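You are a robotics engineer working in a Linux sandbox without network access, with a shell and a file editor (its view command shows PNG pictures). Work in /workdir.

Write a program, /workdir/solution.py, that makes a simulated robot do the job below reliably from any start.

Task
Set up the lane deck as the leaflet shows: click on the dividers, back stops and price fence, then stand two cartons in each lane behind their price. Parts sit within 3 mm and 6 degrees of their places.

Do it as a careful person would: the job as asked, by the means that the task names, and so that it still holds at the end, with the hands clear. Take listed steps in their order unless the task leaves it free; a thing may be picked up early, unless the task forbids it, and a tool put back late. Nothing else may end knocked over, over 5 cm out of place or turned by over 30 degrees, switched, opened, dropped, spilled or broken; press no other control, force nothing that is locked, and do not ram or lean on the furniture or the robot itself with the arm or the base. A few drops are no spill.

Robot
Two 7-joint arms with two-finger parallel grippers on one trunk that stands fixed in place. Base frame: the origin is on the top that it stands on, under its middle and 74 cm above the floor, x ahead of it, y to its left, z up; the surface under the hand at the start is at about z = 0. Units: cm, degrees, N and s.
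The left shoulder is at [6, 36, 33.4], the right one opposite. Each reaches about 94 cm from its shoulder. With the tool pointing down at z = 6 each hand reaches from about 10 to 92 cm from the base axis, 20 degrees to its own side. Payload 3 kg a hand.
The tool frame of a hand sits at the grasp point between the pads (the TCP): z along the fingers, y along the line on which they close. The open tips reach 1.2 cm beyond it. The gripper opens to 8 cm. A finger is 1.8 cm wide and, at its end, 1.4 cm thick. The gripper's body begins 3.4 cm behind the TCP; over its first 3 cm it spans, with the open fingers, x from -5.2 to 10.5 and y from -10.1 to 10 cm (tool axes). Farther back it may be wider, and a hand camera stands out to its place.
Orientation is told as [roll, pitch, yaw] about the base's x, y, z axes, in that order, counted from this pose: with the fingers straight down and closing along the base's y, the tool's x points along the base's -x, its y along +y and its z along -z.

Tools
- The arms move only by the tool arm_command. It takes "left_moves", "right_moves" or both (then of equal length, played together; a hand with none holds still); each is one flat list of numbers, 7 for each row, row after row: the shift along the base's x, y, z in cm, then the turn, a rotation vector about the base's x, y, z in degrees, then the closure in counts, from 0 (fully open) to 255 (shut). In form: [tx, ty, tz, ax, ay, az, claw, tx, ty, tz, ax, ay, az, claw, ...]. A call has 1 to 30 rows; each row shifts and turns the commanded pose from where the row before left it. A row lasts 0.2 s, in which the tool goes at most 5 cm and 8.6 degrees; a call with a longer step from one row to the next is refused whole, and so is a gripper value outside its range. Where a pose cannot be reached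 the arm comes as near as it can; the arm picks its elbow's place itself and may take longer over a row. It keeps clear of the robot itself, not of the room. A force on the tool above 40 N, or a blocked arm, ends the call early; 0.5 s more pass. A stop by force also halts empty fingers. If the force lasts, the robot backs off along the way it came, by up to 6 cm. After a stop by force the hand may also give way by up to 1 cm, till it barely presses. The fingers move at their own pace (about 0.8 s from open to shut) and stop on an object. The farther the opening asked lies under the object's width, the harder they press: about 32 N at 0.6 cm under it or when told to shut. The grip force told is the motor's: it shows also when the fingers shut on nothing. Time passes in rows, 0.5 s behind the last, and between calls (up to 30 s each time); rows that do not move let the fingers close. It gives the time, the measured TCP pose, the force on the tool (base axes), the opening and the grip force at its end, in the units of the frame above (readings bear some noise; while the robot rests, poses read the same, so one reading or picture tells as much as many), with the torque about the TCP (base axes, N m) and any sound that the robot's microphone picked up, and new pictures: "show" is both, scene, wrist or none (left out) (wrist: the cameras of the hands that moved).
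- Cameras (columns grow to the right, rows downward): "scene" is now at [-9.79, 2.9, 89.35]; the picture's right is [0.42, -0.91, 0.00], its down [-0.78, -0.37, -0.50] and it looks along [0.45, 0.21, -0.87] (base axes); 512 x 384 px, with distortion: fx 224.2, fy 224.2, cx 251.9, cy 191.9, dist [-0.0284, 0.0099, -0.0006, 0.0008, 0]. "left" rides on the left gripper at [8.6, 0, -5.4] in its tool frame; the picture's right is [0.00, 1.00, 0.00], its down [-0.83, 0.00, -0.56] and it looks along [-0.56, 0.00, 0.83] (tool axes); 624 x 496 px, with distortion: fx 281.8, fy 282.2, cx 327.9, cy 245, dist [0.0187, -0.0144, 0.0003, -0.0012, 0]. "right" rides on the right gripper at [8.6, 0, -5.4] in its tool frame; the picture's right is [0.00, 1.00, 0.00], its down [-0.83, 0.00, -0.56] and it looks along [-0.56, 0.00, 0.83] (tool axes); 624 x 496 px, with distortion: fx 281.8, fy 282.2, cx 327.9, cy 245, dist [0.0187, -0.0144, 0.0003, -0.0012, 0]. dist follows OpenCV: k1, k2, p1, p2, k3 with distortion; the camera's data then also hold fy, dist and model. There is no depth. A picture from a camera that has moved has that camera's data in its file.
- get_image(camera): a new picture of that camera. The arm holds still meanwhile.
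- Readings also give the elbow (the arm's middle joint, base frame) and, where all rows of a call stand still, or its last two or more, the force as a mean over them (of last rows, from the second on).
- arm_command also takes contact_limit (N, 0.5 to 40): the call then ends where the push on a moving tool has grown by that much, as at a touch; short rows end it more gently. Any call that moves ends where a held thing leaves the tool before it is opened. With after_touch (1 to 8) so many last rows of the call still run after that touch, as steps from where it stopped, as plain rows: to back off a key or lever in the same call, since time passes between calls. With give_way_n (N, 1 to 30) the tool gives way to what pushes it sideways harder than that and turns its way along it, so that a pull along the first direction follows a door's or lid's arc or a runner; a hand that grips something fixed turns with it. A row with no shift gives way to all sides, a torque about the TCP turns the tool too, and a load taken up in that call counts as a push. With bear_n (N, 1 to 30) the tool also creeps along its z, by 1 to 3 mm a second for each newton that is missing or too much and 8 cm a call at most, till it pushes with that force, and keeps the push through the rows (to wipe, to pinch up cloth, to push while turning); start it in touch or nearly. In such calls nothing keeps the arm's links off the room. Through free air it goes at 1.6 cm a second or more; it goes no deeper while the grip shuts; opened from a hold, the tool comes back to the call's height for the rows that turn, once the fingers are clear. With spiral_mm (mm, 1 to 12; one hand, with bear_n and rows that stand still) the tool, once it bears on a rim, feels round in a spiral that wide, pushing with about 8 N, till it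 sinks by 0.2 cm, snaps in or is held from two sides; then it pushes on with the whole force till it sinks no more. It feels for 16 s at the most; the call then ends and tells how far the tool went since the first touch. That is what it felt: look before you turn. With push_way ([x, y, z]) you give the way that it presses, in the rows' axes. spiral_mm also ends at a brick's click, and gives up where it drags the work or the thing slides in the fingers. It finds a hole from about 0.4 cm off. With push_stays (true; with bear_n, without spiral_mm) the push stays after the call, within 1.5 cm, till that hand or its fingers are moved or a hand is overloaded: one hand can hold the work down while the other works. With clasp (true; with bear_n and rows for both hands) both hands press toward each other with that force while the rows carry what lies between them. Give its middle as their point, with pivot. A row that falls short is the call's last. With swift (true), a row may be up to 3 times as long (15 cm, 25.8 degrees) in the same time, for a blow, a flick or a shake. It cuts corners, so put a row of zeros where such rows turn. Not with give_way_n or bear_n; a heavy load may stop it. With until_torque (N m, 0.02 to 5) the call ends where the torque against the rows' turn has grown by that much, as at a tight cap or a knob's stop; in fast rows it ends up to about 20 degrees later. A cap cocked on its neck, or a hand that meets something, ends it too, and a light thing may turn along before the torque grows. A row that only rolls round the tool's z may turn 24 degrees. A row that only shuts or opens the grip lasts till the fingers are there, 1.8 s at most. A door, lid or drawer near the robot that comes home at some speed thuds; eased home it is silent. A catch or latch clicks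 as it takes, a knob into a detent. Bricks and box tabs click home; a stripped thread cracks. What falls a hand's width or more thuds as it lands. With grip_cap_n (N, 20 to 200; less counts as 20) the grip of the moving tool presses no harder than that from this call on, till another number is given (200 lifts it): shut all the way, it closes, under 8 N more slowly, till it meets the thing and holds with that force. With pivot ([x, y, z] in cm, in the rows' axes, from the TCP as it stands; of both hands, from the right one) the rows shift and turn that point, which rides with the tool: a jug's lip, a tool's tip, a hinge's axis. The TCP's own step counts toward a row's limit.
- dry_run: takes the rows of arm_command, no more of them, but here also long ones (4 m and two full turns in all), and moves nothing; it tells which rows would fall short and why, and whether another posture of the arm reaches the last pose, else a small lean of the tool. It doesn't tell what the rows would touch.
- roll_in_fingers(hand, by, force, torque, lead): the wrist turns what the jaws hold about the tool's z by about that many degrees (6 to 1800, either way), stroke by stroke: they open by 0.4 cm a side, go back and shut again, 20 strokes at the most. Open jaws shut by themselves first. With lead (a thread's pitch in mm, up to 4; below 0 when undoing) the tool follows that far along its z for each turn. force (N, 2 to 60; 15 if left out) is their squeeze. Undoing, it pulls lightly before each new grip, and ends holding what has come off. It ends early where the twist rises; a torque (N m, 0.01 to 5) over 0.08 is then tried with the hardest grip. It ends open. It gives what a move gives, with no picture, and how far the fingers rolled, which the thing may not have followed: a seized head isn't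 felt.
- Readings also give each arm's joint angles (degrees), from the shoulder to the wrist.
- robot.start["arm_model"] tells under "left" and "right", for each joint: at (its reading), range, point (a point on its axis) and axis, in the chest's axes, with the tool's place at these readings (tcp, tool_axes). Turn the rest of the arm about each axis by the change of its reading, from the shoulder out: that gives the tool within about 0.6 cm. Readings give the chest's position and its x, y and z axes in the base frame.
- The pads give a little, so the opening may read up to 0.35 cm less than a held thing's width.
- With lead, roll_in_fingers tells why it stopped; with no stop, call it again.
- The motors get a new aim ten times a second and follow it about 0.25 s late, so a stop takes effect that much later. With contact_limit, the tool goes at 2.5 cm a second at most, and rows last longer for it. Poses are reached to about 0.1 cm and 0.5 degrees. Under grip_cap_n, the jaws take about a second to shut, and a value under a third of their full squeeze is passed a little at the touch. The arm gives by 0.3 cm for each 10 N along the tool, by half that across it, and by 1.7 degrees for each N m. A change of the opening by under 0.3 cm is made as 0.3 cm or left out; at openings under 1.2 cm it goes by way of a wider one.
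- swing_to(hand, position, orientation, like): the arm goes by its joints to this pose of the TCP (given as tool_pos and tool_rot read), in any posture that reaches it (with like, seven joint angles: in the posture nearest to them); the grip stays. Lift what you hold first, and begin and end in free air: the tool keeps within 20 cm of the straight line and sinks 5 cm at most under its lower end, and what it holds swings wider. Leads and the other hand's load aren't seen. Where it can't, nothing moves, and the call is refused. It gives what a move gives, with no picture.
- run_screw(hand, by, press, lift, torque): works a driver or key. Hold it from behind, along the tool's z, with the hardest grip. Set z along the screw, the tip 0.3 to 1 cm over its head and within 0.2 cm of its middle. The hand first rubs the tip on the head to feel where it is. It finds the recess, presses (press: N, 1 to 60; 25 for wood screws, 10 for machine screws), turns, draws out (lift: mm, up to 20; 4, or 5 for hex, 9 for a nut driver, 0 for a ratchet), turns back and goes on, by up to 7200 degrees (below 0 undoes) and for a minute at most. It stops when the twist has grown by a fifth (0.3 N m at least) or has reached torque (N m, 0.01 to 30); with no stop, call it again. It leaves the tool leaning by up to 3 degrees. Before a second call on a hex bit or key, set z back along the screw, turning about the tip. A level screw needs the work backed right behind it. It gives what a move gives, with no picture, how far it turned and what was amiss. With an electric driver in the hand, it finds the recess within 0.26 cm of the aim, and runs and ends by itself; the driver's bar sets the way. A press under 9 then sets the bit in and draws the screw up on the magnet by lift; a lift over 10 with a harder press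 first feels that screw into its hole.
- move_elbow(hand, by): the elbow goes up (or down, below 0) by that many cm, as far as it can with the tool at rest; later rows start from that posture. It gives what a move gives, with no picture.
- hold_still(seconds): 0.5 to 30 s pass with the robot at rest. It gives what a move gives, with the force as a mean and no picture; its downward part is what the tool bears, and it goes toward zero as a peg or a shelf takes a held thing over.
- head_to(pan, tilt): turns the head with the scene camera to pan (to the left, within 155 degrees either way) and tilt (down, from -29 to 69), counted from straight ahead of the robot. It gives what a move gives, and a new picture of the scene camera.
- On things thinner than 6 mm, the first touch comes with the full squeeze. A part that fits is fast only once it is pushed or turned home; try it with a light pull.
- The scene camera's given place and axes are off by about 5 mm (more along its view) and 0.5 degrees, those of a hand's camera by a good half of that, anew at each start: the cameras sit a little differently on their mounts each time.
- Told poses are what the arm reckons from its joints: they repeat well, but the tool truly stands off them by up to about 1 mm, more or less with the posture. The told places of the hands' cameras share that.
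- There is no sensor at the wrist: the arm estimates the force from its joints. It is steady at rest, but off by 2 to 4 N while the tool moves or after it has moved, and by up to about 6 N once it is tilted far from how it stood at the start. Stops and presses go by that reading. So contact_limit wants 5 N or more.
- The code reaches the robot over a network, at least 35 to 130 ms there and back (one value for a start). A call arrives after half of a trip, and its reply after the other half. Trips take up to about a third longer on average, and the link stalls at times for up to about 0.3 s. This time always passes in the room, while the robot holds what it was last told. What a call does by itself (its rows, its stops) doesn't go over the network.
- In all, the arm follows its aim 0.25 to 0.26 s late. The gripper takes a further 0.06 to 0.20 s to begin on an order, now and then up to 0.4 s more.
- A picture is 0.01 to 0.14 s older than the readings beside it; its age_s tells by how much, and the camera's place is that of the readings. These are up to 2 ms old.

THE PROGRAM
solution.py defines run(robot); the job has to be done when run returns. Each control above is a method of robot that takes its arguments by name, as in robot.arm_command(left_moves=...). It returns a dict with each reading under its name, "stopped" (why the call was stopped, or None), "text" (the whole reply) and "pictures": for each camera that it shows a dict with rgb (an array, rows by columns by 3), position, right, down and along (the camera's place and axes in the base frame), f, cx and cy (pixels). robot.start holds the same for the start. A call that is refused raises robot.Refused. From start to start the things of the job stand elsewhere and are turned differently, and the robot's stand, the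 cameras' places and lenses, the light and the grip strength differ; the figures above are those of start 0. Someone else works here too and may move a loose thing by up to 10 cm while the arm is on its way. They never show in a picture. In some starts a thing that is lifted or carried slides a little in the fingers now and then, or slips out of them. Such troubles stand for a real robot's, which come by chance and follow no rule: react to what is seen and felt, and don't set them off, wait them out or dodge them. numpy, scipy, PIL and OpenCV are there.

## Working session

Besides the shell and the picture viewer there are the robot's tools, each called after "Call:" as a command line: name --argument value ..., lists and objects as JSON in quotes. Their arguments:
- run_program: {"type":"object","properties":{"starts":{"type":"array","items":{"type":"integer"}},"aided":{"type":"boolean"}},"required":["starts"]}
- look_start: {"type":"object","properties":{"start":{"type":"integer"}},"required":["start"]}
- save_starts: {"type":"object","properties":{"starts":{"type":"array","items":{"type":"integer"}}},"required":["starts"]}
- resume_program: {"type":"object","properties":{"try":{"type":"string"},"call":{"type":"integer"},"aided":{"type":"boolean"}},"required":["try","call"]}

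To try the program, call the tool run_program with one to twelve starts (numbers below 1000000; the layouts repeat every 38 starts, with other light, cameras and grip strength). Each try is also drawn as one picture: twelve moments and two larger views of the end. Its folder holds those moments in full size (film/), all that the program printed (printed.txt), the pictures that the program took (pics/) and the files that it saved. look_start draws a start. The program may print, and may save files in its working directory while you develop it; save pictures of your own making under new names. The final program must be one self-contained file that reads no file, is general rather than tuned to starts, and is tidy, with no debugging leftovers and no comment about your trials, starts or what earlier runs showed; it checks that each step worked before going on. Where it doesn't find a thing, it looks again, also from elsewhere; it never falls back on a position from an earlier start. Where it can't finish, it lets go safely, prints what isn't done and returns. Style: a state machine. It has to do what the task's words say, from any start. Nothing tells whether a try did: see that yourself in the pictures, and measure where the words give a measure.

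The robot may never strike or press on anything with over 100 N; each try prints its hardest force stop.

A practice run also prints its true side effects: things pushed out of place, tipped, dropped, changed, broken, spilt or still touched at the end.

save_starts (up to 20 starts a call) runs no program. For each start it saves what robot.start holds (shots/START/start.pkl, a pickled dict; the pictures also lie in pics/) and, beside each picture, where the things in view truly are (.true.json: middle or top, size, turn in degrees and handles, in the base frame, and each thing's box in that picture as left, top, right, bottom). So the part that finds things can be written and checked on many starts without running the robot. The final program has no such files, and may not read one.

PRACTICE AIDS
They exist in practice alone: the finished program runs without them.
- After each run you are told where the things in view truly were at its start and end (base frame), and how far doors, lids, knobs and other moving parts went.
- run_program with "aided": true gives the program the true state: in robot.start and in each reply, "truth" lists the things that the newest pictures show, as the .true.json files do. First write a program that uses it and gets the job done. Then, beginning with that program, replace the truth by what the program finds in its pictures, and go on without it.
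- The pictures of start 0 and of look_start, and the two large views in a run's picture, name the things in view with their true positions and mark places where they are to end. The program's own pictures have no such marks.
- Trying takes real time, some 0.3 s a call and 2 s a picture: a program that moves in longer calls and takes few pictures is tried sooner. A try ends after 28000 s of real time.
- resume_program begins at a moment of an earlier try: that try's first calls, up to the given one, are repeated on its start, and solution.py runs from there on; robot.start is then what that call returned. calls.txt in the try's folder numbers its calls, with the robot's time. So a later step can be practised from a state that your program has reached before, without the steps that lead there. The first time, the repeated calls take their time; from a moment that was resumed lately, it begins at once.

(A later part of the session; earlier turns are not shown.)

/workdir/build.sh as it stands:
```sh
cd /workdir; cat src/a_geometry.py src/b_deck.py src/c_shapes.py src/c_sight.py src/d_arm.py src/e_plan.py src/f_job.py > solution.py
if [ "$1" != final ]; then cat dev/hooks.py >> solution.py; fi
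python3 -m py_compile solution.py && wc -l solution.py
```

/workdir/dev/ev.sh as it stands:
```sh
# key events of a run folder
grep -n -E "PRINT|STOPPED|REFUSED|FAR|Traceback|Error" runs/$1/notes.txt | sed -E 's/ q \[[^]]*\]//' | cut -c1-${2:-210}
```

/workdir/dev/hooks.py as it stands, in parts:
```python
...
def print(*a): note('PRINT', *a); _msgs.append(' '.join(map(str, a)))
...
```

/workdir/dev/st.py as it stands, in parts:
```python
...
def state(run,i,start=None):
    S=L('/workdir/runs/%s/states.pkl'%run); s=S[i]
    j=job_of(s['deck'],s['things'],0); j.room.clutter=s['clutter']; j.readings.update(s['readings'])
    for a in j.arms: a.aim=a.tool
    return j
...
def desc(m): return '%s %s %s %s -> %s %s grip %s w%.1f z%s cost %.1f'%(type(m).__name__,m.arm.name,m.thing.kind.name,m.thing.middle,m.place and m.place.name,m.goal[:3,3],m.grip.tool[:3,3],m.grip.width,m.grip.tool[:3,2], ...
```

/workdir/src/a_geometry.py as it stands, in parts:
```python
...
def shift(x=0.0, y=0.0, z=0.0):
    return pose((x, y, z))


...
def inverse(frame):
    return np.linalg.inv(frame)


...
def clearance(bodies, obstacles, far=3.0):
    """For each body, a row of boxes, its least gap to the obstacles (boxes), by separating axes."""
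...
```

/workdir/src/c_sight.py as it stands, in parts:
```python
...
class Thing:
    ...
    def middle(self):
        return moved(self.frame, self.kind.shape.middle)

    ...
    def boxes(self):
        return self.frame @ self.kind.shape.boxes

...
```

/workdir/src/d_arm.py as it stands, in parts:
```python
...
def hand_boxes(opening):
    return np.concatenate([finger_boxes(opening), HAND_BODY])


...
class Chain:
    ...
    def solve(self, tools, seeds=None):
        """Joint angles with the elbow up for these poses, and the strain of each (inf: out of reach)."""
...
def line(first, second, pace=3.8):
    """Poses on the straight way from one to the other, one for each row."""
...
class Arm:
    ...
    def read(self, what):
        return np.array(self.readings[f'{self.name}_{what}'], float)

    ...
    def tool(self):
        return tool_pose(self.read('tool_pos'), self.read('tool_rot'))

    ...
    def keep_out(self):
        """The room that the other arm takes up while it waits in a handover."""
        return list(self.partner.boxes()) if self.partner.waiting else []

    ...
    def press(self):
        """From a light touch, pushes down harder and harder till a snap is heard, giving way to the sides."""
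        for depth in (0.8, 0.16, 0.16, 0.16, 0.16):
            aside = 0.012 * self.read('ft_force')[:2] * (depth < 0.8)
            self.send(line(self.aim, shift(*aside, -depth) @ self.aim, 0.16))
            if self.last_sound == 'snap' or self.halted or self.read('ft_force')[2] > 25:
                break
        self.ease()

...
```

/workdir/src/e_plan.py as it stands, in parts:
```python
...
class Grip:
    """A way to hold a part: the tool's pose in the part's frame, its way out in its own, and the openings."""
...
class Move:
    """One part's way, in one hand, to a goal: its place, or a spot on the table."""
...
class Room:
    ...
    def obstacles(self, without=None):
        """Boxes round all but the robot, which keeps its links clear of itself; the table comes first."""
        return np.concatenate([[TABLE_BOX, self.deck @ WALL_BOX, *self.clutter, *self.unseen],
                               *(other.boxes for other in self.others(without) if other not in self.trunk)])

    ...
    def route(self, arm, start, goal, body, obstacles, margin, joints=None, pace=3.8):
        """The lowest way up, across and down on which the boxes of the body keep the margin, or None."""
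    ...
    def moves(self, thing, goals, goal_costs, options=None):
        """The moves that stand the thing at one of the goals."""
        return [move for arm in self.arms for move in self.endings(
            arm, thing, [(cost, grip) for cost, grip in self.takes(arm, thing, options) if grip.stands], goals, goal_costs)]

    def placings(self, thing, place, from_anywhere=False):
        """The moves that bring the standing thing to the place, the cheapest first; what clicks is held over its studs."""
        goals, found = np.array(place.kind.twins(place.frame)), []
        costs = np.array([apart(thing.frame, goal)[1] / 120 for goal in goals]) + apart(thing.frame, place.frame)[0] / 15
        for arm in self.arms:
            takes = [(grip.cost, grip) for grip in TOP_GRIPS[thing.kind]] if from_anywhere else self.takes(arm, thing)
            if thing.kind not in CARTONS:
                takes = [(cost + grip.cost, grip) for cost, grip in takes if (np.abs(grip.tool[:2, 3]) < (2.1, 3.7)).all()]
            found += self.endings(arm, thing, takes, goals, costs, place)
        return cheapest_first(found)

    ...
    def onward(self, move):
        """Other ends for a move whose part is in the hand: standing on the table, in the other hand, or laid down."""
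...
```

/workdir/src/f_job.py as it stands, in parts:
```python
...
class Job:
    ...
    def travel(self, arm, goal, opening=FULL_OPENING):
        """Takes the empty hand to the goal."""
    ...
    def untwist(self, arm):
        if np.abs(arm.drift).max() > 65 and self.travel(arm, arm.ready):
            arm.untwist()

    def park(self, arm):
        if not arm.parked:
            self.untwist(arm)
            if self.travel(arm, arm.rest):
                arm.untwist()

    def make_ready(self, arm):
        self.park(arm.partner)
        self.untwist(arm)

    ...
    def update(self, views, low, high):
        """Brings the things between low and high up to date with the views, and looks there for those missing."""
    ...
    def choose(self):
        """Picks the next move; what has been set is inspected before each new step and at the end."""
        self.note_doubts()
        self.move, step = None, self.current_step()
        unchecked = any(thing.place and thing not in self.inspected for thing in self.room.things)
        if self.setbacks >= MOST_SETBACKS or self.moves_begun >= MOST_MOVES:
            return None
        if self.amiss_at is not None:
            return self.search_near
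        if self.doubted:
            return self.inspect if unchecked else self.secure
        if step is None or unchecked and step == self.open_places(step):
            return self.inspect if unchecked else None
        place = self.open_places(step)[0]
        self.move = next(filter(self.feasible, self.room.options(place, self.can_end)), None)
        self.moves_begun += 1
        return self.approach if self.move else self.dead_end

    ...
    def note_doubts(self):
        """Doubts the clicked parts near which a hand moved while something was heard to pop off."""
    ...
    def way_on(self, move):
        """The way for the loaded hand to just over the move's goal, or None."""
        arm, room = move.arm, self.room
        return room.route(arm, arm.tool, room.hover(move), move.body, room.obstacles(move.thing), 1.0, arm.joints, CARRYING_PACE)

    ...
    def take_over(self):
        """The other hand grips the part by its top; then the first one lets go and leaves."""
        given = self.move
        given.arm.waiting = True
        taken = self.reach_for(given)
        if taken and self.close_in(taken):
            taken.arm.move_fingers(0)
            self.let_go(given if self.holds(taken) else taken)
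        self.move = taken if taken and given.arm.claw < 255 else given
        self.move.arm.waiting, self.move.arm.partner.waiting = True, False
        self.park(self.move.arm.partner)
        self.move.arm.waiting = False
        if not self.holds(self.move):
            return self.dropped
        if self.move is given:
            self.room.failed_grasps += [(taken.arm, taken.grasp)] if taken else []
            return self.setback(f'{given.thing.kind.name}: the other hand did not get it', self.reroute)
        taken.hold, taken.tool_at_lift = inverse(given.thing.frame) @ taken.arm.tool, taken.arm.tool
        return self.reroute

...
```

```bash
cd /workdir && sed -n 340,360p runs/030_start27/notes.txt | grep -v "agree" | cut -c1-300; echo; sed -n 750,790p runs/030_start31/notes.txt | grep -v agree | cut -c1-330; cat > tmp/q40.py <<'EOF'
from dev.st import *
j=state('030_start32',18)
L_,R_=j.arms
R_.waiting=True
room=j.room
body=hand_boxes(8.0)
print(L_.tool, L_.drift)
for goal in (L_.ready,L_.rest):
    for margin in (2.9,1.0):
        p=room.route(L_,L_.tool,goal,body,room.obstacles(),margin,L_.joints)
        print(margin,p and len(p))
print(clearance([L_.tool@body],R_.boxes()), clearance([L_.tool@body],room.obstacles()))
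for d in (3,6,9,12):
    t=L_.tool@shift(z=-d)
    print(d,clearance([t@body],R_.boxes()), clearance([t@body],room.obstacles()),clearance([t@body],room.trunk_boxes),L_.chain.solve([t])[1],[ (lambda p:p and len(p))(room.route(L_,t,g,body,room.obstacles(),1.0,L_.joints)) for g in (L_.ready,L_.rest)])
EOF
python3 -m tmp.q40
```

```text
  #221 arm_c left rows=2 t=332.0 [41.81, 60.38, 8.0] [-0.1, 15.3, -68.8] F [-0.7, -0.2, -0.6] w 2.05 e 62.3 q [-60, 14, 24, 147, -53, 26, -56]
  #222 arm_c left rows=6 t=333.8 [41.86, 60.35, 5.02] [-0.1, 15.3, -68.8] F [0.4, 1.1, -1.9] w 2.05 e 60.6 q [-57, 20, 21, 144, -61, 25, -49]
STATE grip 
  #223 arm_c left rows=1 t=335.0 [41.86, 60.35, 5.02] [-0.1, 15.3, -68.8] F [0.3, 1.2, -1.8] w 0.34 e 60.6 q [-57, 20, 21, 144, -61, 25, -49]
STATE carry 
  #224 arm_c left rows=22 t=340.3 [34.11, 24.71, 8.76] [0.0, 15.5, -89.3] F [-0.4, -0.7, -2.2] w 0.34 e 65.21 q [-36, -6, 63, 168, -21, 24, -43]
STATE aim 
  #225 picture 45 left
    TRUTH aim back stop off(tool) [-0.04 -0.12  0.03] tilt 0 yaw -89.0 mine -89.5 
  AIM back stop slide [ 0.04  0.    0.01  0.   -0.   -0.02] deck [-0.   -0.03 -0.08  0.05 -0.05  0.2 ]
STATE click 
  #226 arm_c left rows=3 t=341.9 [34.09, 24.68, 7.37] [0.0, 15.6, -89.3] F [-2.7, 0.4, -1.5] w 0.34 e 64.79 q [-44, 2, 66, 166, -42, 25, -28]
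  #227 arm_c left rows=4 t=343.3 [34.06, 24.69, 6.67] [-0.1, 15.6, -89.3] F [-1.9, -0.5, -2.5] w 0.34 e 64.28 q [-43, 7, 62, 164, -50, 27, -22]
  #228 arm_c left rows=5 t=345.1 [34.0, 24.74, 6.43] [0.0, 15.6, -89.3] F [-2.4, -0.4, 1.0] w 0.34 e 64.21 q [-42, 8, 60, 164, -52, 27, -20] HEARD snap STOPPED stopped in row 5 (left hand): the force on the tool passed its limit at 40 N (the readings are from after the stop); the commanded pose is n
    TEXT left joints allow a turn about the tool's z of: [60.0, -140.0] | heard: snap | stops so far: 1, the hardest at 40 N | stopped in row 5 (left hand): the force on the tool passed its limit at 40 N (the readings are from after the stop); the commanded pose is now the measured one
  #229 arm_c left rows=1 t=345.9 [34.0, 24.74, 6.43] [0.0, 15.6, -89.3] F [-2.2, -0.6, 0.2] w 0.34 e 64.21 q [-42, 8, 60, 164, -52, 27, -20]
STATE release 
  #230 arm_c left rows=1 t=346.8 [34.0, 24.73, 6.43] [0.0, 15.6, -89.3] F [-2.0, -1.2, -0.4] w 1.46 e 64.21 q [-42, 8, 60, 164, -52, 27, -20]
  #231 arm_c left rows=4 t=348.2 [34.02, 24.74, 11.38] [0.0, 15.5, -89.2] F [0.4, -1.0, -2.5] w 1.46 e 65.2 q [-22, -15, 54, 169, -2, 28, -57]
STATE choose 10
  #233 arm_c left rows=22 t=355.3 [11.89, 89.98, 39.42] [0.0, 0.1, 70.5] F [0.2, -1.6, -1.6] w 8.01 e 65.39 q [-82, -3, -2, 113, 0, 70, -13]

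  #446 arm_c right rows=7 t=750.9 [28.4, -5.61, 9.47] [0.3, 14.8, -0.1] F [-0.3, 0.6, -0.5] w 5.46 e 64.09 q [20, 6, 30, 154, 16, 32, 36] STOPPED stopped in row 6 (right hand): the force on the tool changed by as much as was asked; the commanded pose now lies on the row's line, as far along as the tool got
    TEXT right joints allow a turn about the tool's z of: [80.0, -300.0] | stopped in row 6 (right hand): the force on the tool changed by as much as was asked; the commanded pose now lies on the row's line, as far along as the tool got
STATE release 
  #447 arm_c right rows=1 t=752.4 [28.4, -5.61, 9.46] [0.3, 14.9, -0.1] F [-0.4, 0.8, -0.7] w 6.26 e 64.09 q [20, 6, 30, 154, 16, 32, 36]
  #448 arm_c right rows=4 t=753.7 [28.37, -5.67, 14.46] [0.3, 14.8, -0.1] F [-2.0, -1.2, -2.1] w 6.26 e 65.4 q [20, -4, 31, 154, 21, 41, 34]
STATE choose 24
  #450 arm_c right rows=30 t=762.8 [12.73, -86.52, 38.67] [0.2, 0.8, -67.9] F [-2.8, -1.0, -1.6] w 8.01 e 65.59 q [-39, -11, -41, 120, -7, 70, -9]
  #451 arm_c right rows=1 t=763.5 [12.04, -89.97, 39.39] [0.2, 0.3, -70.3] F [-0.8, 1.3, -1.7] w 8.01 e 65.31 q [-40, -4, -43, 112, -3, 71, -11]
  #452 swing right rows=0 t=765.6 [12.02, -89.97, 39.43] [0.1, 0.2, -70.2] F [-0.5, -1.0, -0.3] w 8.01 e 65.4 q [-77, -3, -7, 113, 0, 70, -13]
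  PLAN Move left air freshener carton [ 21.3  -30.54   3.9 ] -> front air freshener carton [28.38  9.76  1.4 ] grip [0.  0.  7.9] 5.5 z [-0.26  0.   -0.97] cost 12.8 cpu 2.5
STATE approach 
  #455 arm_c left rows=30 t=772.6 [23.57, 2.35, 22.48] [0.0, -11.2, -91.3] F [1.7, 4.2, 1.0] w 6.86 e 63.79 q [23, -30, 43, 161, 42, 39, -61]
  #456 arm_c left rows=10 t=775.2 [21.19, -30.54, 12.92] [-0.1, -14.8, -144.9] F [1.0, 2.7, 2.1] w 6.86 e 51.71 q [39, 44, 40, 100, -19, 41, -61]
  #457 move_ left rows=0 t=776.5 [21.33, -30.5, 12.98] [0.0, -15.0, -144.8] F [-0.7, 2.4, 1.9] w 6.86 e 53.79 q [55, 38, 22, 101, 2, 39, -74]
  #458 picture 82 left
    TRUTH approach air freshener carton off(tool) [ 0.1   0.02 -0.03] tilt 0 yaw -55.0 mine -54.9 
  #459 arm_c left rows=3 t=778.1 [21.46, -30.47, 10.93] [0.0, -14.9, -145.8] F [0.0, 2.5, 2.2] w 6.86 e 52.69 q [56, 40, 22, 100, 1, 38, -75]
  #460 arm_c left rows=7 t=780.1 [21.34, -30.52, 7.86] [-0.1, -14.9, -145.9] F [0.0, 1.8, 2.5] w 6.86 e 51.09 q [56, 43, 21, 99, 0, 35, -75]
STATE grip 
  #461 arm_c left rows=1 t=781.6 [21.34, -30.52, 7.89] [-0.1, -14.9, -145.8] F [-0.1, 1.5, 2.7] w 5.35 e 51.09 q [56, 43, 21, 99, 0, 35, -75]
STATE carry 
  #462 arm_c left rows=23 t=783.1 [21.33, -30.59, 11.32] [-0.1, -14.9, -145.9] F [1.2, 1.9, 2.1] w 5.35 e 52.81 q [55, 40, 22, 100, 1, 38, -74] STOPPED stopped in row 4 (left hand): the arm was blocked (arm near the other arm); the commanded pose is now the measured one
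    TEXT left joints allow a turn about the tool's z of: [160.0, 0.0] | stops so far: 1 | stopped in row 4 (left hand): the arm was blocked (arm near the other arm); the commanded pose is now the measured one
  #463 arm_c left rows=3 t=784.9 [21.34, -30.57, 14.27] [-0.1, -14.8, -145.8] F [0.3, 1.6, -0.3] w 5.35 e 54.0 q [52, 37, 26, 100, -2, 41, -72]
PRINT air freshener carton: its way is barred
STATE reroute 25
  PLAN Move left air freshener carton [ 21.36 -30.57  10.28] -> None [48.38  5.88  0.  ] grip [-0.01  0.01  7.89] 5.5 z [-0.26  0.   -0.97] cost 2.6 cpu 0.5
STATE carry 
  #465 arm_c left rows=25 t=791.4 [48.34, 5.94, 9.67] [-0.1, -14.8, 180.0] F [0.1, 1.9, 1.2] w 5.35 e 58.89 q [11, 25, 22, 124, -2, 46, -146]
STATE aim 
  #466 picture 83 left
    TRUTH aim air freshener carton off(tool) [0.06 0.03 0.07] tilt 0 yaw -90.0 mine -90.0 
  AIM air freshener carton slide [-0.02  0.04  0.38 -0.07 -0.05  0.04] deck [-0.04 -0.01  0.    0.    0.    0.  ]
STATE stand 
  #467 arm_c left rows=1 t=792.9 [48.39, 5.97, 9.56] [-0.1, -14.8, -180.0] F [-0.4, 1.5, 0.7] w 5.35 e 58.9 q [11, 25, 22, 124, -2, 46, -146]
  #468 arm_c left rows=1 t=793.6 [48.42, 5.85, 9.55] [-0.1, -14.8, -180.0] F [-0.1, 1.9, 0.6] w 5.35 e 58.79 q [11, 25, 22, 124, -2, 46, -146]
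  #469 arm_c left rows=6 t=795.7 [48.43, 5.92, 7.92] [-0.1, -14.8, -180.0] F [-1.4, 0.6, 0.1] w 5.35 e 58.09 q [11, 27, 22, 124, -3, 44, -146] STOPPED stopped in row 6 (left hand): the force on the tool changed by as much as was asked; the commanded pose now lies on the row's line, as far along as the tool got
    TEXT left joints allow a turn about the tool's z of: [100.0, -300.0] | stops so far: 1 | stopped in row 6 (left hand): the force on the tool changed by as much as was asked; the commanded pose now lies on the row's line, as far along as the tool got
STATE release 
  #470 arm_c left rows=1 t=796.7 [48.43, 5.92, 7.91] [-0.1, -14.8, -180.0] F [-1.4, 0.6, -0.5] w 6.26 e 58.02 q [11, 27, 22, 124, -3, 44, -146]
[[-0.19  0.    0.98 38.39]
 [ 0.   -1.    0.   11.97]
 [ 0.98  0.    0.19 15.48]
 [ 0.    0.    0.    1.  ]] [-152.96  -51.9   156.28   -0.7     5.46  -10.8     3.03]
2.9 None
1.0 None
2.9 None
1.0 None
[3.] [1.89]
3 [3.] [1.9] [2.39] [0.01] [None, None]
6 [3.] [2.39] [1.41] [0.01] [None, None]
9 [3.] [2.41] [0.84] [0.01] [None, None]
12 [3.] [2.25] [0.32] [0.01] [None, None]
```

```bash
cd /workdir && cat > tmp/e8.py <<'EOF'
from dev.sub import *
sub(A,'''        """The room that the other arm takes up while it waits in a handover."""
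        return list(self.partner.boxes()) if self.partner.waiting else []''','''        """The room that the other arm takes up, unless it is parked or can be before this one moves."""
        return list(self.partner.boxes()) if self.partner.waiting or not (self.parked or self.partner.parked) else []''')
sub(A,'for depth in (0.8, 0.16, 0.16, 0.16, 0.16):','for depth in (0.64, 0.16, 0.16, 0.16, 0.16, 0.16):')
sub(A,'aside = 0.012 * self.read(\'ft_force\')[:2] * (depth < 0.8)','aside = 0.012 * self.read(\'ft_force\')[:2] * (depth < 0.6)')
sub(J,'''            if self.travel(arm, arm.rest):
                arm.untwist()
''','''            if self.travel(arm, arm.rest):
                arm.untwist()
        arm.waiting = not arm.parked
''')
sub(J,'''        self.move.arm.waiting, self.move.arm.partner.waiting = True, False
        self.park(self.move.arm.partner)
        self.move.arm.waiting = False
''','''        given.arm.waiting = False
        self.park(self.move.arm.partner)
''')
sub(J,'''        self.note_doubts()
        self.move, step''','''        self.note_doubts()
        if any(arm.waiting for arm in self.arms):
            self.park_both()
        self.move, step''')
sub(J,'''    def make_ready(self, arm):''','''    def park_both(self):
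        for arm in sorted(self.arms, key=lambda arm: arm.waiting) * 2:
            self.park(arm)

    def make_ready(self, arm):''')
sub(J,'''            for arm in self.arms:
                self.park(arm)
        left''','''            self.park_both()
        left''')
EOF
python3 -m tmp.e8 && cat > tmp/q40.py <<'EOF'
from dev.st import *
j=state('030_start32',18)
L_,R_=j.arms
room=j.room
th=[t for t in room.things if t.middle[2]>12][0]; print(th.kind.name)
body=hand_boxes(8.0)
def tryit(t):
    return [ (lambda p:p and len(p))(room.route(L_,t,g,body,room.obstacles(),1.0,L_.joints)) for g in (L_.ready,L_.rest)]
t0=time.time()
for d in ((0,0,0),(0,10,0),(0,20,0),(0,20,10),(0,0,10),(-4,10,0),(-4,20,10)):
    t=shift(*d)@L_.tool
    print(d,clearance(np.array(line(L_.tool,t,2.0) or [t])[:,None]@body,[*room.obstacles(),*L_.keep_out,*room.trunk_boxes]).min(),L_.chain.solve([t])[1],tryit(t),time.time()-t0)
g=Grip(inverse(th.frame)@R_.tool,5.5); m=Move(R_,th,g,th.frame); m.tool_at_lift=R_.tool; j.move=m
L_.waiting=True
for k,o in enumerate(room.onward(m)):
    p=j.way_on(o); print(desc(o),p and len(p))
    if k>6: break
room.things.remove(th)
j.readings.update(j.robot.put(R_,R_.rest))
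print(tryit(L_.tool))
EOF
python3 -m tmp.q40
```

```text
rose soap carton
(0, 0, 0) 1.887812889578571 [0.01] [None, None] 1.422276258468628
(0, 10, 0) 0.543015909104156 [2.09] [None, None] 3.8008511066436768
(0, 20, 0) -4.015443559333352 [inf] [None, None] 6.153833389282227
(0, 20, 10) -3.150391096418508 [inf] [None, None] 8.47744107246399
(0, 0, 10) 1.8130676669280401 [1.02] [None, None] 9.241329908370972
(-4, 10, 0) 0.538642264258753 [inf] [None, None] 12.035807132720947
(-4, 20, 10) -7.150391096418508 [inf] [None, None] 14.7070152759552
Move right rose soap carton [43.95 12.23 19.59] -> None [45.38 20.07  0.  ] grip [-0.   -0.    7.19] w5.5 z[-0.5  -0.   -0.86] cost 2.7 10
Move right rose soap carton [43.95 12.23 19.59] -> None [42.38 20.08  0.  ] grip [-0.   -0.    7.19] w5.5 z[-0.5  -0.   -0.86] cost 3.1 8
Move right rose soap carton [43.95 12.23 19.59] -> None [47.62 -3.93  0.23] grip [-0.   -0.    7.19] w5.5 z[-0.5  -0.   -0.86] cost 2.1 27
Move right rose soap carton [43.95 12.23 19.59] -> None [47.82 -4.41  0.23] grip [-0.   -0.    7.19] w5.5 z[-0.5  -0.   -0.86] cost 2.8 19
Move right rose soap carton [43.95 12.23 19.59] -> None [47.6  -9.93  0.23] grip [-0.   -0.    7.19] w5.5 z[-0.5  -0.   -0.86] cost 2.8 25
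Move right rose soap carton [43.95 12.23 19.59] -> None [46.04 14.07  0.23] grip [-0.   -0.    7.19] w5.5 z[-0.5  -0.   -0.86] cost 3.4 6
Move right rose soap carton [43.95 12.23 19.59] -> None [46.03  8.07  0.23] grip [-0.   -0.    7.19] w5.5 z[-0.5  -0.   -0.86] cost 5.0 7
[28, 36]
```

```bash
cd /workdir && cp -r src bak/src_11 && sh build.sh && python3 -c "import solution"
```

```text
2221 solution.py
```

Call:
run_program --starts '[34,35,36,37,1,12]' --aided true

```text
start 34: the program ran to its end; ended at 907 s after 525 calls; force stops 0; side effects: none; picture: runs/031_start34/film.png
truly, at the start (base frame, cm): rose soap carton middle [43.0, -22.6, 4.3], turned -91.0 degrees; rose soap carton middle [41.3, -37.0, 4.3], turned 70.0 degrees; air freshener carton middle [18.8, -26.1, 3.9], turned -124.0 degrees; air freshener carton middle [26.1, -34.8, 3.9], turned -76.0 degrees; flush block carton middle [58.4, -21.7, 3.5], turned -109.0 degrees; flush block carton middle [50.9, -23.5, 3.5], turned -87.0 degrees; moth ball carton middle [36.6, -21.6, 3.7], turned -96.0 degrees; moth ball carton middle [34.4, -29.4, 3.7], turned -95.0 degrees; lane divider middle [34.6, 45.1, 2.0], turned -86.0 degrees; lane divider middle [31.3, 40.8, 2.0], turned -88.0 degrees; lane divider middle [30.8, 31.6, 2.0], turned -82.0 degrees; lane divider middle [34.2, 26.6, 2.0], turned -89.0 degrees; lane divider middle [19.3, 20.7, 2.0], turned -80.0 degrees; back stop middle [43.4, 37.2, 2.8], turned -70.0 degrees; back stop middle [45.1, 29.9, 2.8], turned -93.0 degrees; back stop middle [49.0, 42.2, 2.8], turned -89.0 degrees
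truly, at the end (base frame, cm): rose soap carton middle [31.3, 12.6, 5.7], turned -90.0 degrees; rose soap carton middle [28.2, 12.6, 5.7], turned 90.0 degrees; air freshener carton middle [28.5, 4.8, 5.3], turned -90.0 degrees; air freshener carton middle [32.0, 4.9, 5.3], turned -90.0 degrees; flush block carton middle [28.6, -2.8, 4.9], turned 90.0 degrees; flush block carton middle [32.5, -2.9, 4.9], turned -90.0 degrees; moth ball carton middle [31.7, -10.4, 5.1], turned -90.0 degrees; moth ball carton middle [28.3, -10.6, 5.1], turned -91.0 degrees; lane divider middle [33.4, 1.0, 3.4], turned -90.0 degrees; lane divider middle [33.4, 8.7, 3.4], turned -90.0 degrees; lane divider middle [33.4, -6.7, 3.4], turned -90.0 degrees; lane divider middle [33.4, -14.4, 3.4], turned -90.0 degrees; lane divider middle [33.4, 16.4, 3.4], turned -90.0 degrees; back stop middle [35.9, -2.9, 4.2], turned -90.0 degrees; back stop middle [34.7, -10.5, 4.2], turned -90.0 degrees; back stop middle [35.1, 4.9, 4.2], turned -90.0 degrees
moth ball carton: it slipped from the fingers | the lane deck is set up cpu 149

start 35: the program ran to its end; ended at 1504 s after 861 calls; force stops 0; side effects: none; picture: runs/031_start35/film.png
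truly, at the start (base frame, cm): rose soap carton middle [41.5, -4.5, 4.3], turned -108.0 degrees; rose soap carton middle [42.9, -15.2, 4.3], turned -101.0 degrees; air freshener carton middle [18.3, -4.0, 3.9], turned -70.0 degrees; air freshener carton middle [25.4, -5.3, 3.9], turned -79.0 degrees; flush block carton middle [51.4, -0.8, 3.5], turned -104.0 degrees; flush block carton middle [53.6, -13.1, 3.5], turned -110.0 degrees; moth ball carton middle [31.8, -6.8, 3.7], turned -89.0 degrees; moth ball carton middle [33.0, -18.4, 3.7], turned -118.0 degrees; lane divider middle [31.3, 58.6, 2.0], turned -115.0 degrees; lane divider middle [29.4, 47.5, 2.0], turned -92.0 degrees; lane divider middle [27.6, 43.4, 2.0], turned -98.0 degrees; back stop middle [45.6, 59.3, 2.8], turned -107.0 degrees; back stop middle [38.5, 44.2, 2.8], turned -88.0 degrees; back stop middle [57.7, 44.7, 2.8], turned -89.0 degrees; back stop middle [39.7, 51.0, 2.8], turned -65.0 degrees; price fence middle [46.6, 22.4, 1.7], turned -93.0 degrees
truly, at the end (base frame, cm): rose soap carton middle [31.4, 32.6, 5.7], turned -90.0 degrees; rose soap carton middle [28.5, 32.6, 5.7], turned -90.0 degrees; air freshener carton middle [48.6, 21.0, 3.9], turned -90.0 degrees; air freshener carton middle [32.1, 24.9, 5.3], turned -90.0 degrees; flush block carton middle [32.6, 17.1, 4.9], turned -90.0 degrees; flush block carton middle [28.5, 17.2, 4.9], turned -90.0 degrees; moth ball carton middle [31.6, 9.5, 5.1], turned -90.0 degrees; moth ball carton middle [28.5, 9.6, 5.1], turned -90.0 degrees; lane divider middle [33.4, 13.3, 3.4], turned -90.0 degrees; lane divider middle [33.4, 5.6, 3.4], turned -90.0 degrees; lane divider middle [33.4, 36.4, 3.4], turned -90.0 degrees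; lane divider middle [33.4, 21.0, 3.4], turned -90.0 degrees; lane divider middle [33.4, 28.7, 3.4], turned -90.0 degrees; back stop middle [34.3, 32.6, 4.2], turned -91.0 degrees; back stop middle [35.9, 17.2, 4.2], turned -91.0 degrees; back stop middle [34.7, 9.5, 4.2], turned -90.0 degrees
n | rose soap carton: it is not where it was seen | rose soap carton: it is not where it was seen | rose soap carton: it is not where it was seen | rose soap carton: it is not where it was seen | rose soap carton: it is not where it was seen | rose soap carton: it is not where it was seen | rose soap carton: it is not where it was seen | not done: front air freshener carton, front rose soap carton cpu 340

start 36: the program ran to its end; ended at 749 s after 439 calls; force stops 0; side effects: none; picture: runs/031_start36/film.png
truly, at the start (base frame, cm): rose soap carton middle [43.3, -15.4, 4.3], turned -86.0 degrees; rose soap carton middle [44.0, -28.3, 4.3], turned -88.0 degrees; air freshener carton middle [23.0, -15.2, 3.9], turned -68.0 degrees; air freshener carton middle [16.0, -21.6, 3.9], turned -107.0 degrees; flush block carton middle [53.2, -15.9, 3.5], turned -90.0 degrees; flush block carton middle [59.8, -20.7, 3.5], turned -58.0 degrees; moth ball carton middle [34.2, -13.9, 3.7], turned -37.0 degrees; moth ball carton middle [32.7, -28.2, 3.7], turned -119.0 degrees; lane divider middle [27.9, 54.1, 2.0], turned -104.0 degrees; lane divider middle [18.3, 47.1, 2.0], turned -79.0 degrees; lane divider middle [33.2, 43.5, 2.0], turned -74.0 degrees; lane divider middle [26.0, 37.2, 2.0], turned -85.0 degrees; lane divider middle [32.6, 33.1, 2.0], turned -92.0 degrees; back stop middle [44.7, 50.9, 2.8], turned -102.0 degrees; back stop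 middle [42.9, 41.7, 2.8], turned -94.0 degrees; back stop middle [50.9, 48.0, 2.8], turned -73.0 degrees
truly, at the end (base frame, cm): rose soap carton middle [31.3, 22.6, 5.7], turned -90.0 degrees; rose soap carton middle [28.2, 22.5, 5.7], turned -90.0 degrees; air freshener carton middle [31.8, 14.8, 5.3], turned -90.0 degrees; air freshener carton middle [28.4, 14.9, 5.3], turned 90.0 degrees; flush block carton middle [32.5, 7.1, 4.9], turned -91.0 degrees; flush block carton middle [28.5, 7.2, 4.9], turned -90.0 degrees; moth ball carton middle [31.6, -0.6, 5.1], turned -90.0 degrees; moth ball carton middle [28.2, -0.5, 5.1], turned -90.0 degrees; lane divider middle [33.4, 11.0, 3.4], turned -90.0 degrees; lane divider middle [33.4, 26.4, 3.4], turned -90.0 degrees; lane divider middle [33.4, 3.3, 3.4], turned -90.0 degrees; lane divider middle [33.4, 18.7, 3.4], turned -90.0 degrees; lane divider middle [33.4, -4.4, 3.4], turned -90.0 degrees; back stop middle [35.1, 14.9, 4.2], turned -91.0 degrees; back stop middle [34.7, -0.5, 4.2], turned -90.0 degrees; back stop middle [35.9, 7.2, 4.2], turned -90.0 degrees
the lane deck is set up cpu 126

start 37: the program ran to its end; ended at 787 s after 458 calls; force stops 0; side effects: none; picture: runs/031_start37/film.png
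truly, at the start (base frame, cm): rose soap carton middle [43.4, -22.1, 4.3], turned -104.0 degrees; rose soap carton middle [43.9, -31.8, 4.3], turned -69.0 degrees; air freshener carton middle [17.2, -14.0, 3.9], turned -96.0 degrees; air freshener carton middle [21.7, -32.9, 3.9], turned -70.0 degrees; flush block carton middle [50.4, -23.5, 3.5], turned -95.0 degrees; flush block carton middle [59.3, -33.7, 3.5], turned -54.0 degrees; moth ball carton middle [34.2, -26.9, 3.7], turned -13.0 degrees; moth ball carton middle [32.2, -36.1, 3.7], turned -104.0 degrees; lane divider middle [39.9, 43.3, 2.0], turned -103.0 degrees; lane divider middle [28.4, 37.4, 2.0], turned -95.0 degrees; lane divider middle [28.5, 32.7, 2.0], turned -85.0 degrees; lane divider middle [24.6, 26.1, 2.0], turned -90.0 degrees; lane divider middle [30.3, 21.7, 2.0], turned -93.0 degrees; back stop middle [55.9, 31.3, 2.8], turned -52.0 degrees; back stop middle [41.4, 29.9, 2.8], turned -66.0 degrees; back stop middle [61.4, 29.7, 2.8], turned -89.0 degrees
truly, at the end (base frame, cm): rose soap carton middle [31.4, 12.5, 5.7], turned -90.0 degrees; rose soap carton middle [28.1, 12.6, 5.7], turned -90.0 degrees; air freshener carton middle [31.8, 4.9, 5.3], turned -90.0 degrees; air freshener carton middle [28.3, 4.8, 5.3], turned -90.0 degrees; flush block carton middle [32.5, -2.9, 4.9], turned -90.0 degrees; flush block carton middle [28.6, -2.8, 4.9], turned -90.0 degrees; moth ball carton middle [31.5, -10.6, 5.1], turned -90.0 degrees; moth ball carton middle [28.3, -10.6, 5.1], turned -90.0 degrees; lane divider middle [33.4, -6.7, 3.4], turned -90.0 degrees; lane divider middle [33.4, 8.7, 3.4], turned -90.0 degrees; lane divider middle [33.4, 1.0, 3.4], turned -90.0 degrees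; lane divider middle [33.4, 16.4, 3.4], turned -90.0 degrees; lane divider middle [33.4, -14.4, 3.4], turned -90.0 degrees; back stop middle [35.1, 4.8, 4.2], turned -90.0 degrees; back stop middle [34.7, -10.6, 4.2], turned -90.0 degrees; back stop middle [34.3, 12.5, 4.2], turned -90.0 degrees
the lane deck is set up cpu 138

start 1: the program ran to its end; ended at 745 s after 508 calls; force stops 0; side effects: none; picture: runs/031_start1/film.png
truly, at the start (base frame, cm): rose soap carton middle [42.0, -27.7, 4.3], turned -7.0 degrees; rose soap carton middle [41.7, -37.0, 4.3], turned -8.0 degrees; air freshener carton middle [24.4, -26.4, 3.9], turned -98.0 degrees; air freshener carton middle [25.3, -34.3, 3.9], turned -117.0 degrees; flush block carton middle [56.1, -16.4, 3.5], turned -126.0 degrees; flush block carton middle [59.3, -32.3, 3.5], turned -86.0 degrees; moth ball carton middle [31.8, -22.7, 3.7], turned -87.0 degrees; moth ball carton middle [33.8, -35.2, 3.7], turned -85.0 degrees; lane divider middle [28.8, 43.3, 2.0], turned -83.0 degrees; lane divider middle [29.4, 36.5, 2.0], turned -87.0 degrees; lane divider middle [31.6, 30.8, 2.0], turned -92.0 degrees; lane divider middle [33.1, 26.5, 2.0], turned -94.0 degrees; lane divider middle [34.5, 22.4, 2.0], turned -91.0 degrees; back stop middle [41.2, 38.3, 2.8], turned -114.0 degrees; back stop middle [45.6, 16.8, 2.8], turned -97.0 degrees; back stop middle [44.5, 28.2, 2.8], turned -108.0 degrees
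truly, at the end (base frame, cm): rose soap carton middle [31.2, 12.7, 5.7], turned -90.0 degrees; rose soap carton middle [28.2, 12.5, 5.7], turned -90.0 degrees; air freshener carton middle [31.9, 4.9, 5.3], turned -90.0 degrees; air freshener carton middle [28.5, 4.8, 5.3], turned 90.0 degrees; flush block carton middle [28.7, -2.9, 4.9], turned 91.0 degrees; flush block carton middle [32.6, -2.8, 4.9], turned -90.0 degrees; moth ball carton middle [31.7, -10.5, 5.1], turned -90.0 degrees; moth ball carton middle [28.4, -10.6, 5.1], turned -89.0 degrees; lane divider middle [33.4, 16.4, 3.4], turned -90.0 degrees; lane divider middle [33.4, 8.7, 3.4], turned -90.0 degrees; lane divider middle [33.4, 1.0, 3.4], turned -90.0 degrees; lane divider middle [33.4, -6.7, 3.4], turned -90.0 degrees; lane divider middle [33.4, -14.4, 3.4], turned -90.0 degrees; back stop middle [35.1, 4.8, 4.2], turned -90.0 degrees; back stop middle [34.7, -10.6, 4.2], turned -90.0 degrees; back stop middle [35.9, -2.9, 4.2], turned -90.0 degrees
the lane deck is set up cpu 159

start 12: the program ran to its end; ended at 819 s after 495 calls; force stops 1, the hardest at 40 N; side effects: none; picture: runs/031_start12/film.png
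truly, at the start (base frame, cm): rose soap carton middle [44.4, -2.1, 4.3], turned -102.0 degrees; rose soap carton middle [43.4, -16.4, 4.3], turned -56.0 degrees; air freshener carton middle [16.1, -3.8, 3.9], turned -94.0 degrees; air freshener carton middle [22.3, -9.6, 3.9], turned -94.0 degrees; flush block carton middle [55.3, -6.3, 3.5], turned -114.0 degrees; flush block carton middle [50.7, -17.3, 3.5], turned -92.0 degrees; moth ball carton middle [33.0, -2.4, 3.7], turned 133.0 degrees; moth ball carton middle [36.6, -13.7, 3.7], turned -75.0 degrees; lane divider middle [21.6, 63.4, 2.0], turned -74.0 degrees; lane divider middle [28.4, 56.8, 2.0], turned -93.0 degrees; lane divider middle [30.9, 51.5, 2.0], turned -81.0 degrees; lane divider middle [31.4, 46.8, 2.0], turned -91.0 degrees; lane divider middle [36.2, 43.4, 2.0], turned -89.0 degrees; back stop middle [39.0, 62.4, 2.8], turned -101.0 degrees; back stop middle [43.4, 50.9, 2.8], turned -81.0 degrees; back stop middle [48.2, 61.0, 2.8], turned -79.0 degrees
truly, at the end (base frame, cm): rose soap carton middle [31.2, 32.6, 5.7], turned -90.0 degrees; rose soap carton middle [28.2, 32.6, 5.7], turned -90.0 degrees; air freshener carton middle [28.4, 24.9, 5.3], turned -90.0 degrees; air freshener carton middle [31.9, 24.9, 5.3], turned -90.0 degrees; flush block carton middle [28.5, 17.2, 4.9], turned -90.0 degrees; flush block carton middle [32.5, 17.1, 4.9], turned -90.0 degrees; moth ball carton middle [31.6, 9.4, 5.1], turned 90.0 degrees; moth ball carton middle [28.4, 9.4, 5.1], turned -90.0 degrees; lane divider middle [33.4, 21.0, 3.4], turned -89.0 degrees; lane divider middle [33.4, 13.3, 3.4], turned -90.0 degrees; lane divider middle [33.4, 5.6, 3.4], turned -90.0 degrees;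 lane divider middle [33.4, 36.4, 3.4], turned -90.0 degrees; lane divider middle [33.4, 28.7, 3.4], turned -90.0 degrees; back stop middle [34.3, 32.6, 4.2], turned -90.0 degrees; back stop middle [34.7, 9.5, 4.2], turned -89.0 degrees; back stop middle [35.1, 24.9, 4.2], turned -90.0 degrees
price fence: it had to be pushed into the open | the divider 5 was pressed again | flush block carton: it is not where it was seen | the lane deck is set up cpu 131
```

```bash
cd /workdir && sh dev/ev.sh 031_start35 200 | grep -v "changed by as much" | head -70; echo; sh dev/ev.sh 031_start12 260 | grep -v "changed by as much" | head -30
```

```text
298:    TRUTH aim back stop off(tool) [-7.92  0.87  0.24] tilt 0 yaw -91.0 mine -90.2 FAR
376:  #247 arm_c right rows=16 t=409.9 [44.97, 20.77, 11.9] [-0.1, 0.3, 86.9] F [-0.4, 0.5, -1.2] w 0.0 e 51.39 STOPPED stopped in row 6 (right hand): the held thing left the tool; the commanded pose 
381:PRINT price fence: it slipped from the fingers
433:  #282 arm_c right rows=3 t=482.2 [25.08, 22.66, 4.39] [0.0, -1.2, 90.2] F [-0.5, -0.4, 1.2] w 0.26 e 53.6 STOPPED stopped in row 3 (right hand): it sank and bears again, or is held from two sides
689:  #419 arm_c right rows=18 t=730.1 [17.99, -3.92, 14.13] [-0.1, -15.1, -160.5] F [-0.3, 1.3, -3.1] w 0.0 e 65.79 STOPPED stopped in row 4 (right hand): the held thing left the tool; the commanded 
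694:PRINT air freshener carton: it slipped from the fingers
764:    TRUTH aim rose soap carton off(tool) [ 0.29  0.11 -0.14] tilt 1 yaw -90.0 mine 89.5 FAR
803:PRINT the front air freshener carton is off its place
840:    TRUTH approach rose soap carton off(tool) [-0.26 -0.03 -0.21] tilt 0 yaw -90.0 mine 89.7 FAR
841:PRINT rose soap carton: it is not where it was seen
879:PRINT rose soap carton: it is not where it was seen
917:PRINT rose soap carton: it is not where it was seen
954:PRINT rose soap carton: it is not where it was seen
990:PRINT rose soap carton: it is not where it was seen
1028:PRINT rose soap carton: it is not where it was seen
1064:PRINT rose soap carton: it is not where it was seen
1101:PRINT rose soap carton: it is not where it was seen
1138:PRINT rose soap carton: it is not where it was seen
1175:PRINT rose soap carton: it is not where it was seen
1211:PRINT rose soap carton: it is not where it was seen
1247:PRINT rose soap carton: it is not where it was seen
1285:PRINT rose soap carton: it is not where it was seen
1322:PRINT rose soap carton: it is not where it was seen
1358:PRINT rose soap carton: it is not where it was seen
1394:PRINT rose soap carton: it is not where it was seen
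1432:PRINT rose soap carton: it is not where it was seen
1466:PRINT not done: front air freshener carton, front rose soap carton

75:PRINT price fence: it had to be pushed into the open
171:PRINT the divider 5 was pressed again
343:    TRUTH approach back stop off(tool) [11.39  5.18 -0.03] tilt 0 yaw -79.0 mine -59.5 FAR
355:    TRUTH aim back stop off(tool) [-7.71 -1.21  2.37] tilt 0 yaw -89.0 mine -89.7 FAR
386:  #248 arm_c left rows=4 t=380.8 [33.99, 24.71, 6.58] [0.0, 15.3, -89.3] F [-1.0, 0.6, 1.0] w 0.34 e 64.3 STOPPED stopped in row 3 (left hand): the force on the tool passed its limit at 40 N (the readings are from after the stop); the commanded pose is now
661:    TRUTH approach flush block carton off(tool) [6.14 2.17 1.66] tilt 0 yaw -122.0 mine 66.0 FAR
662:PRINT flush block carton: it is not where it was seen
829:PRINT the lane deck is set up
```

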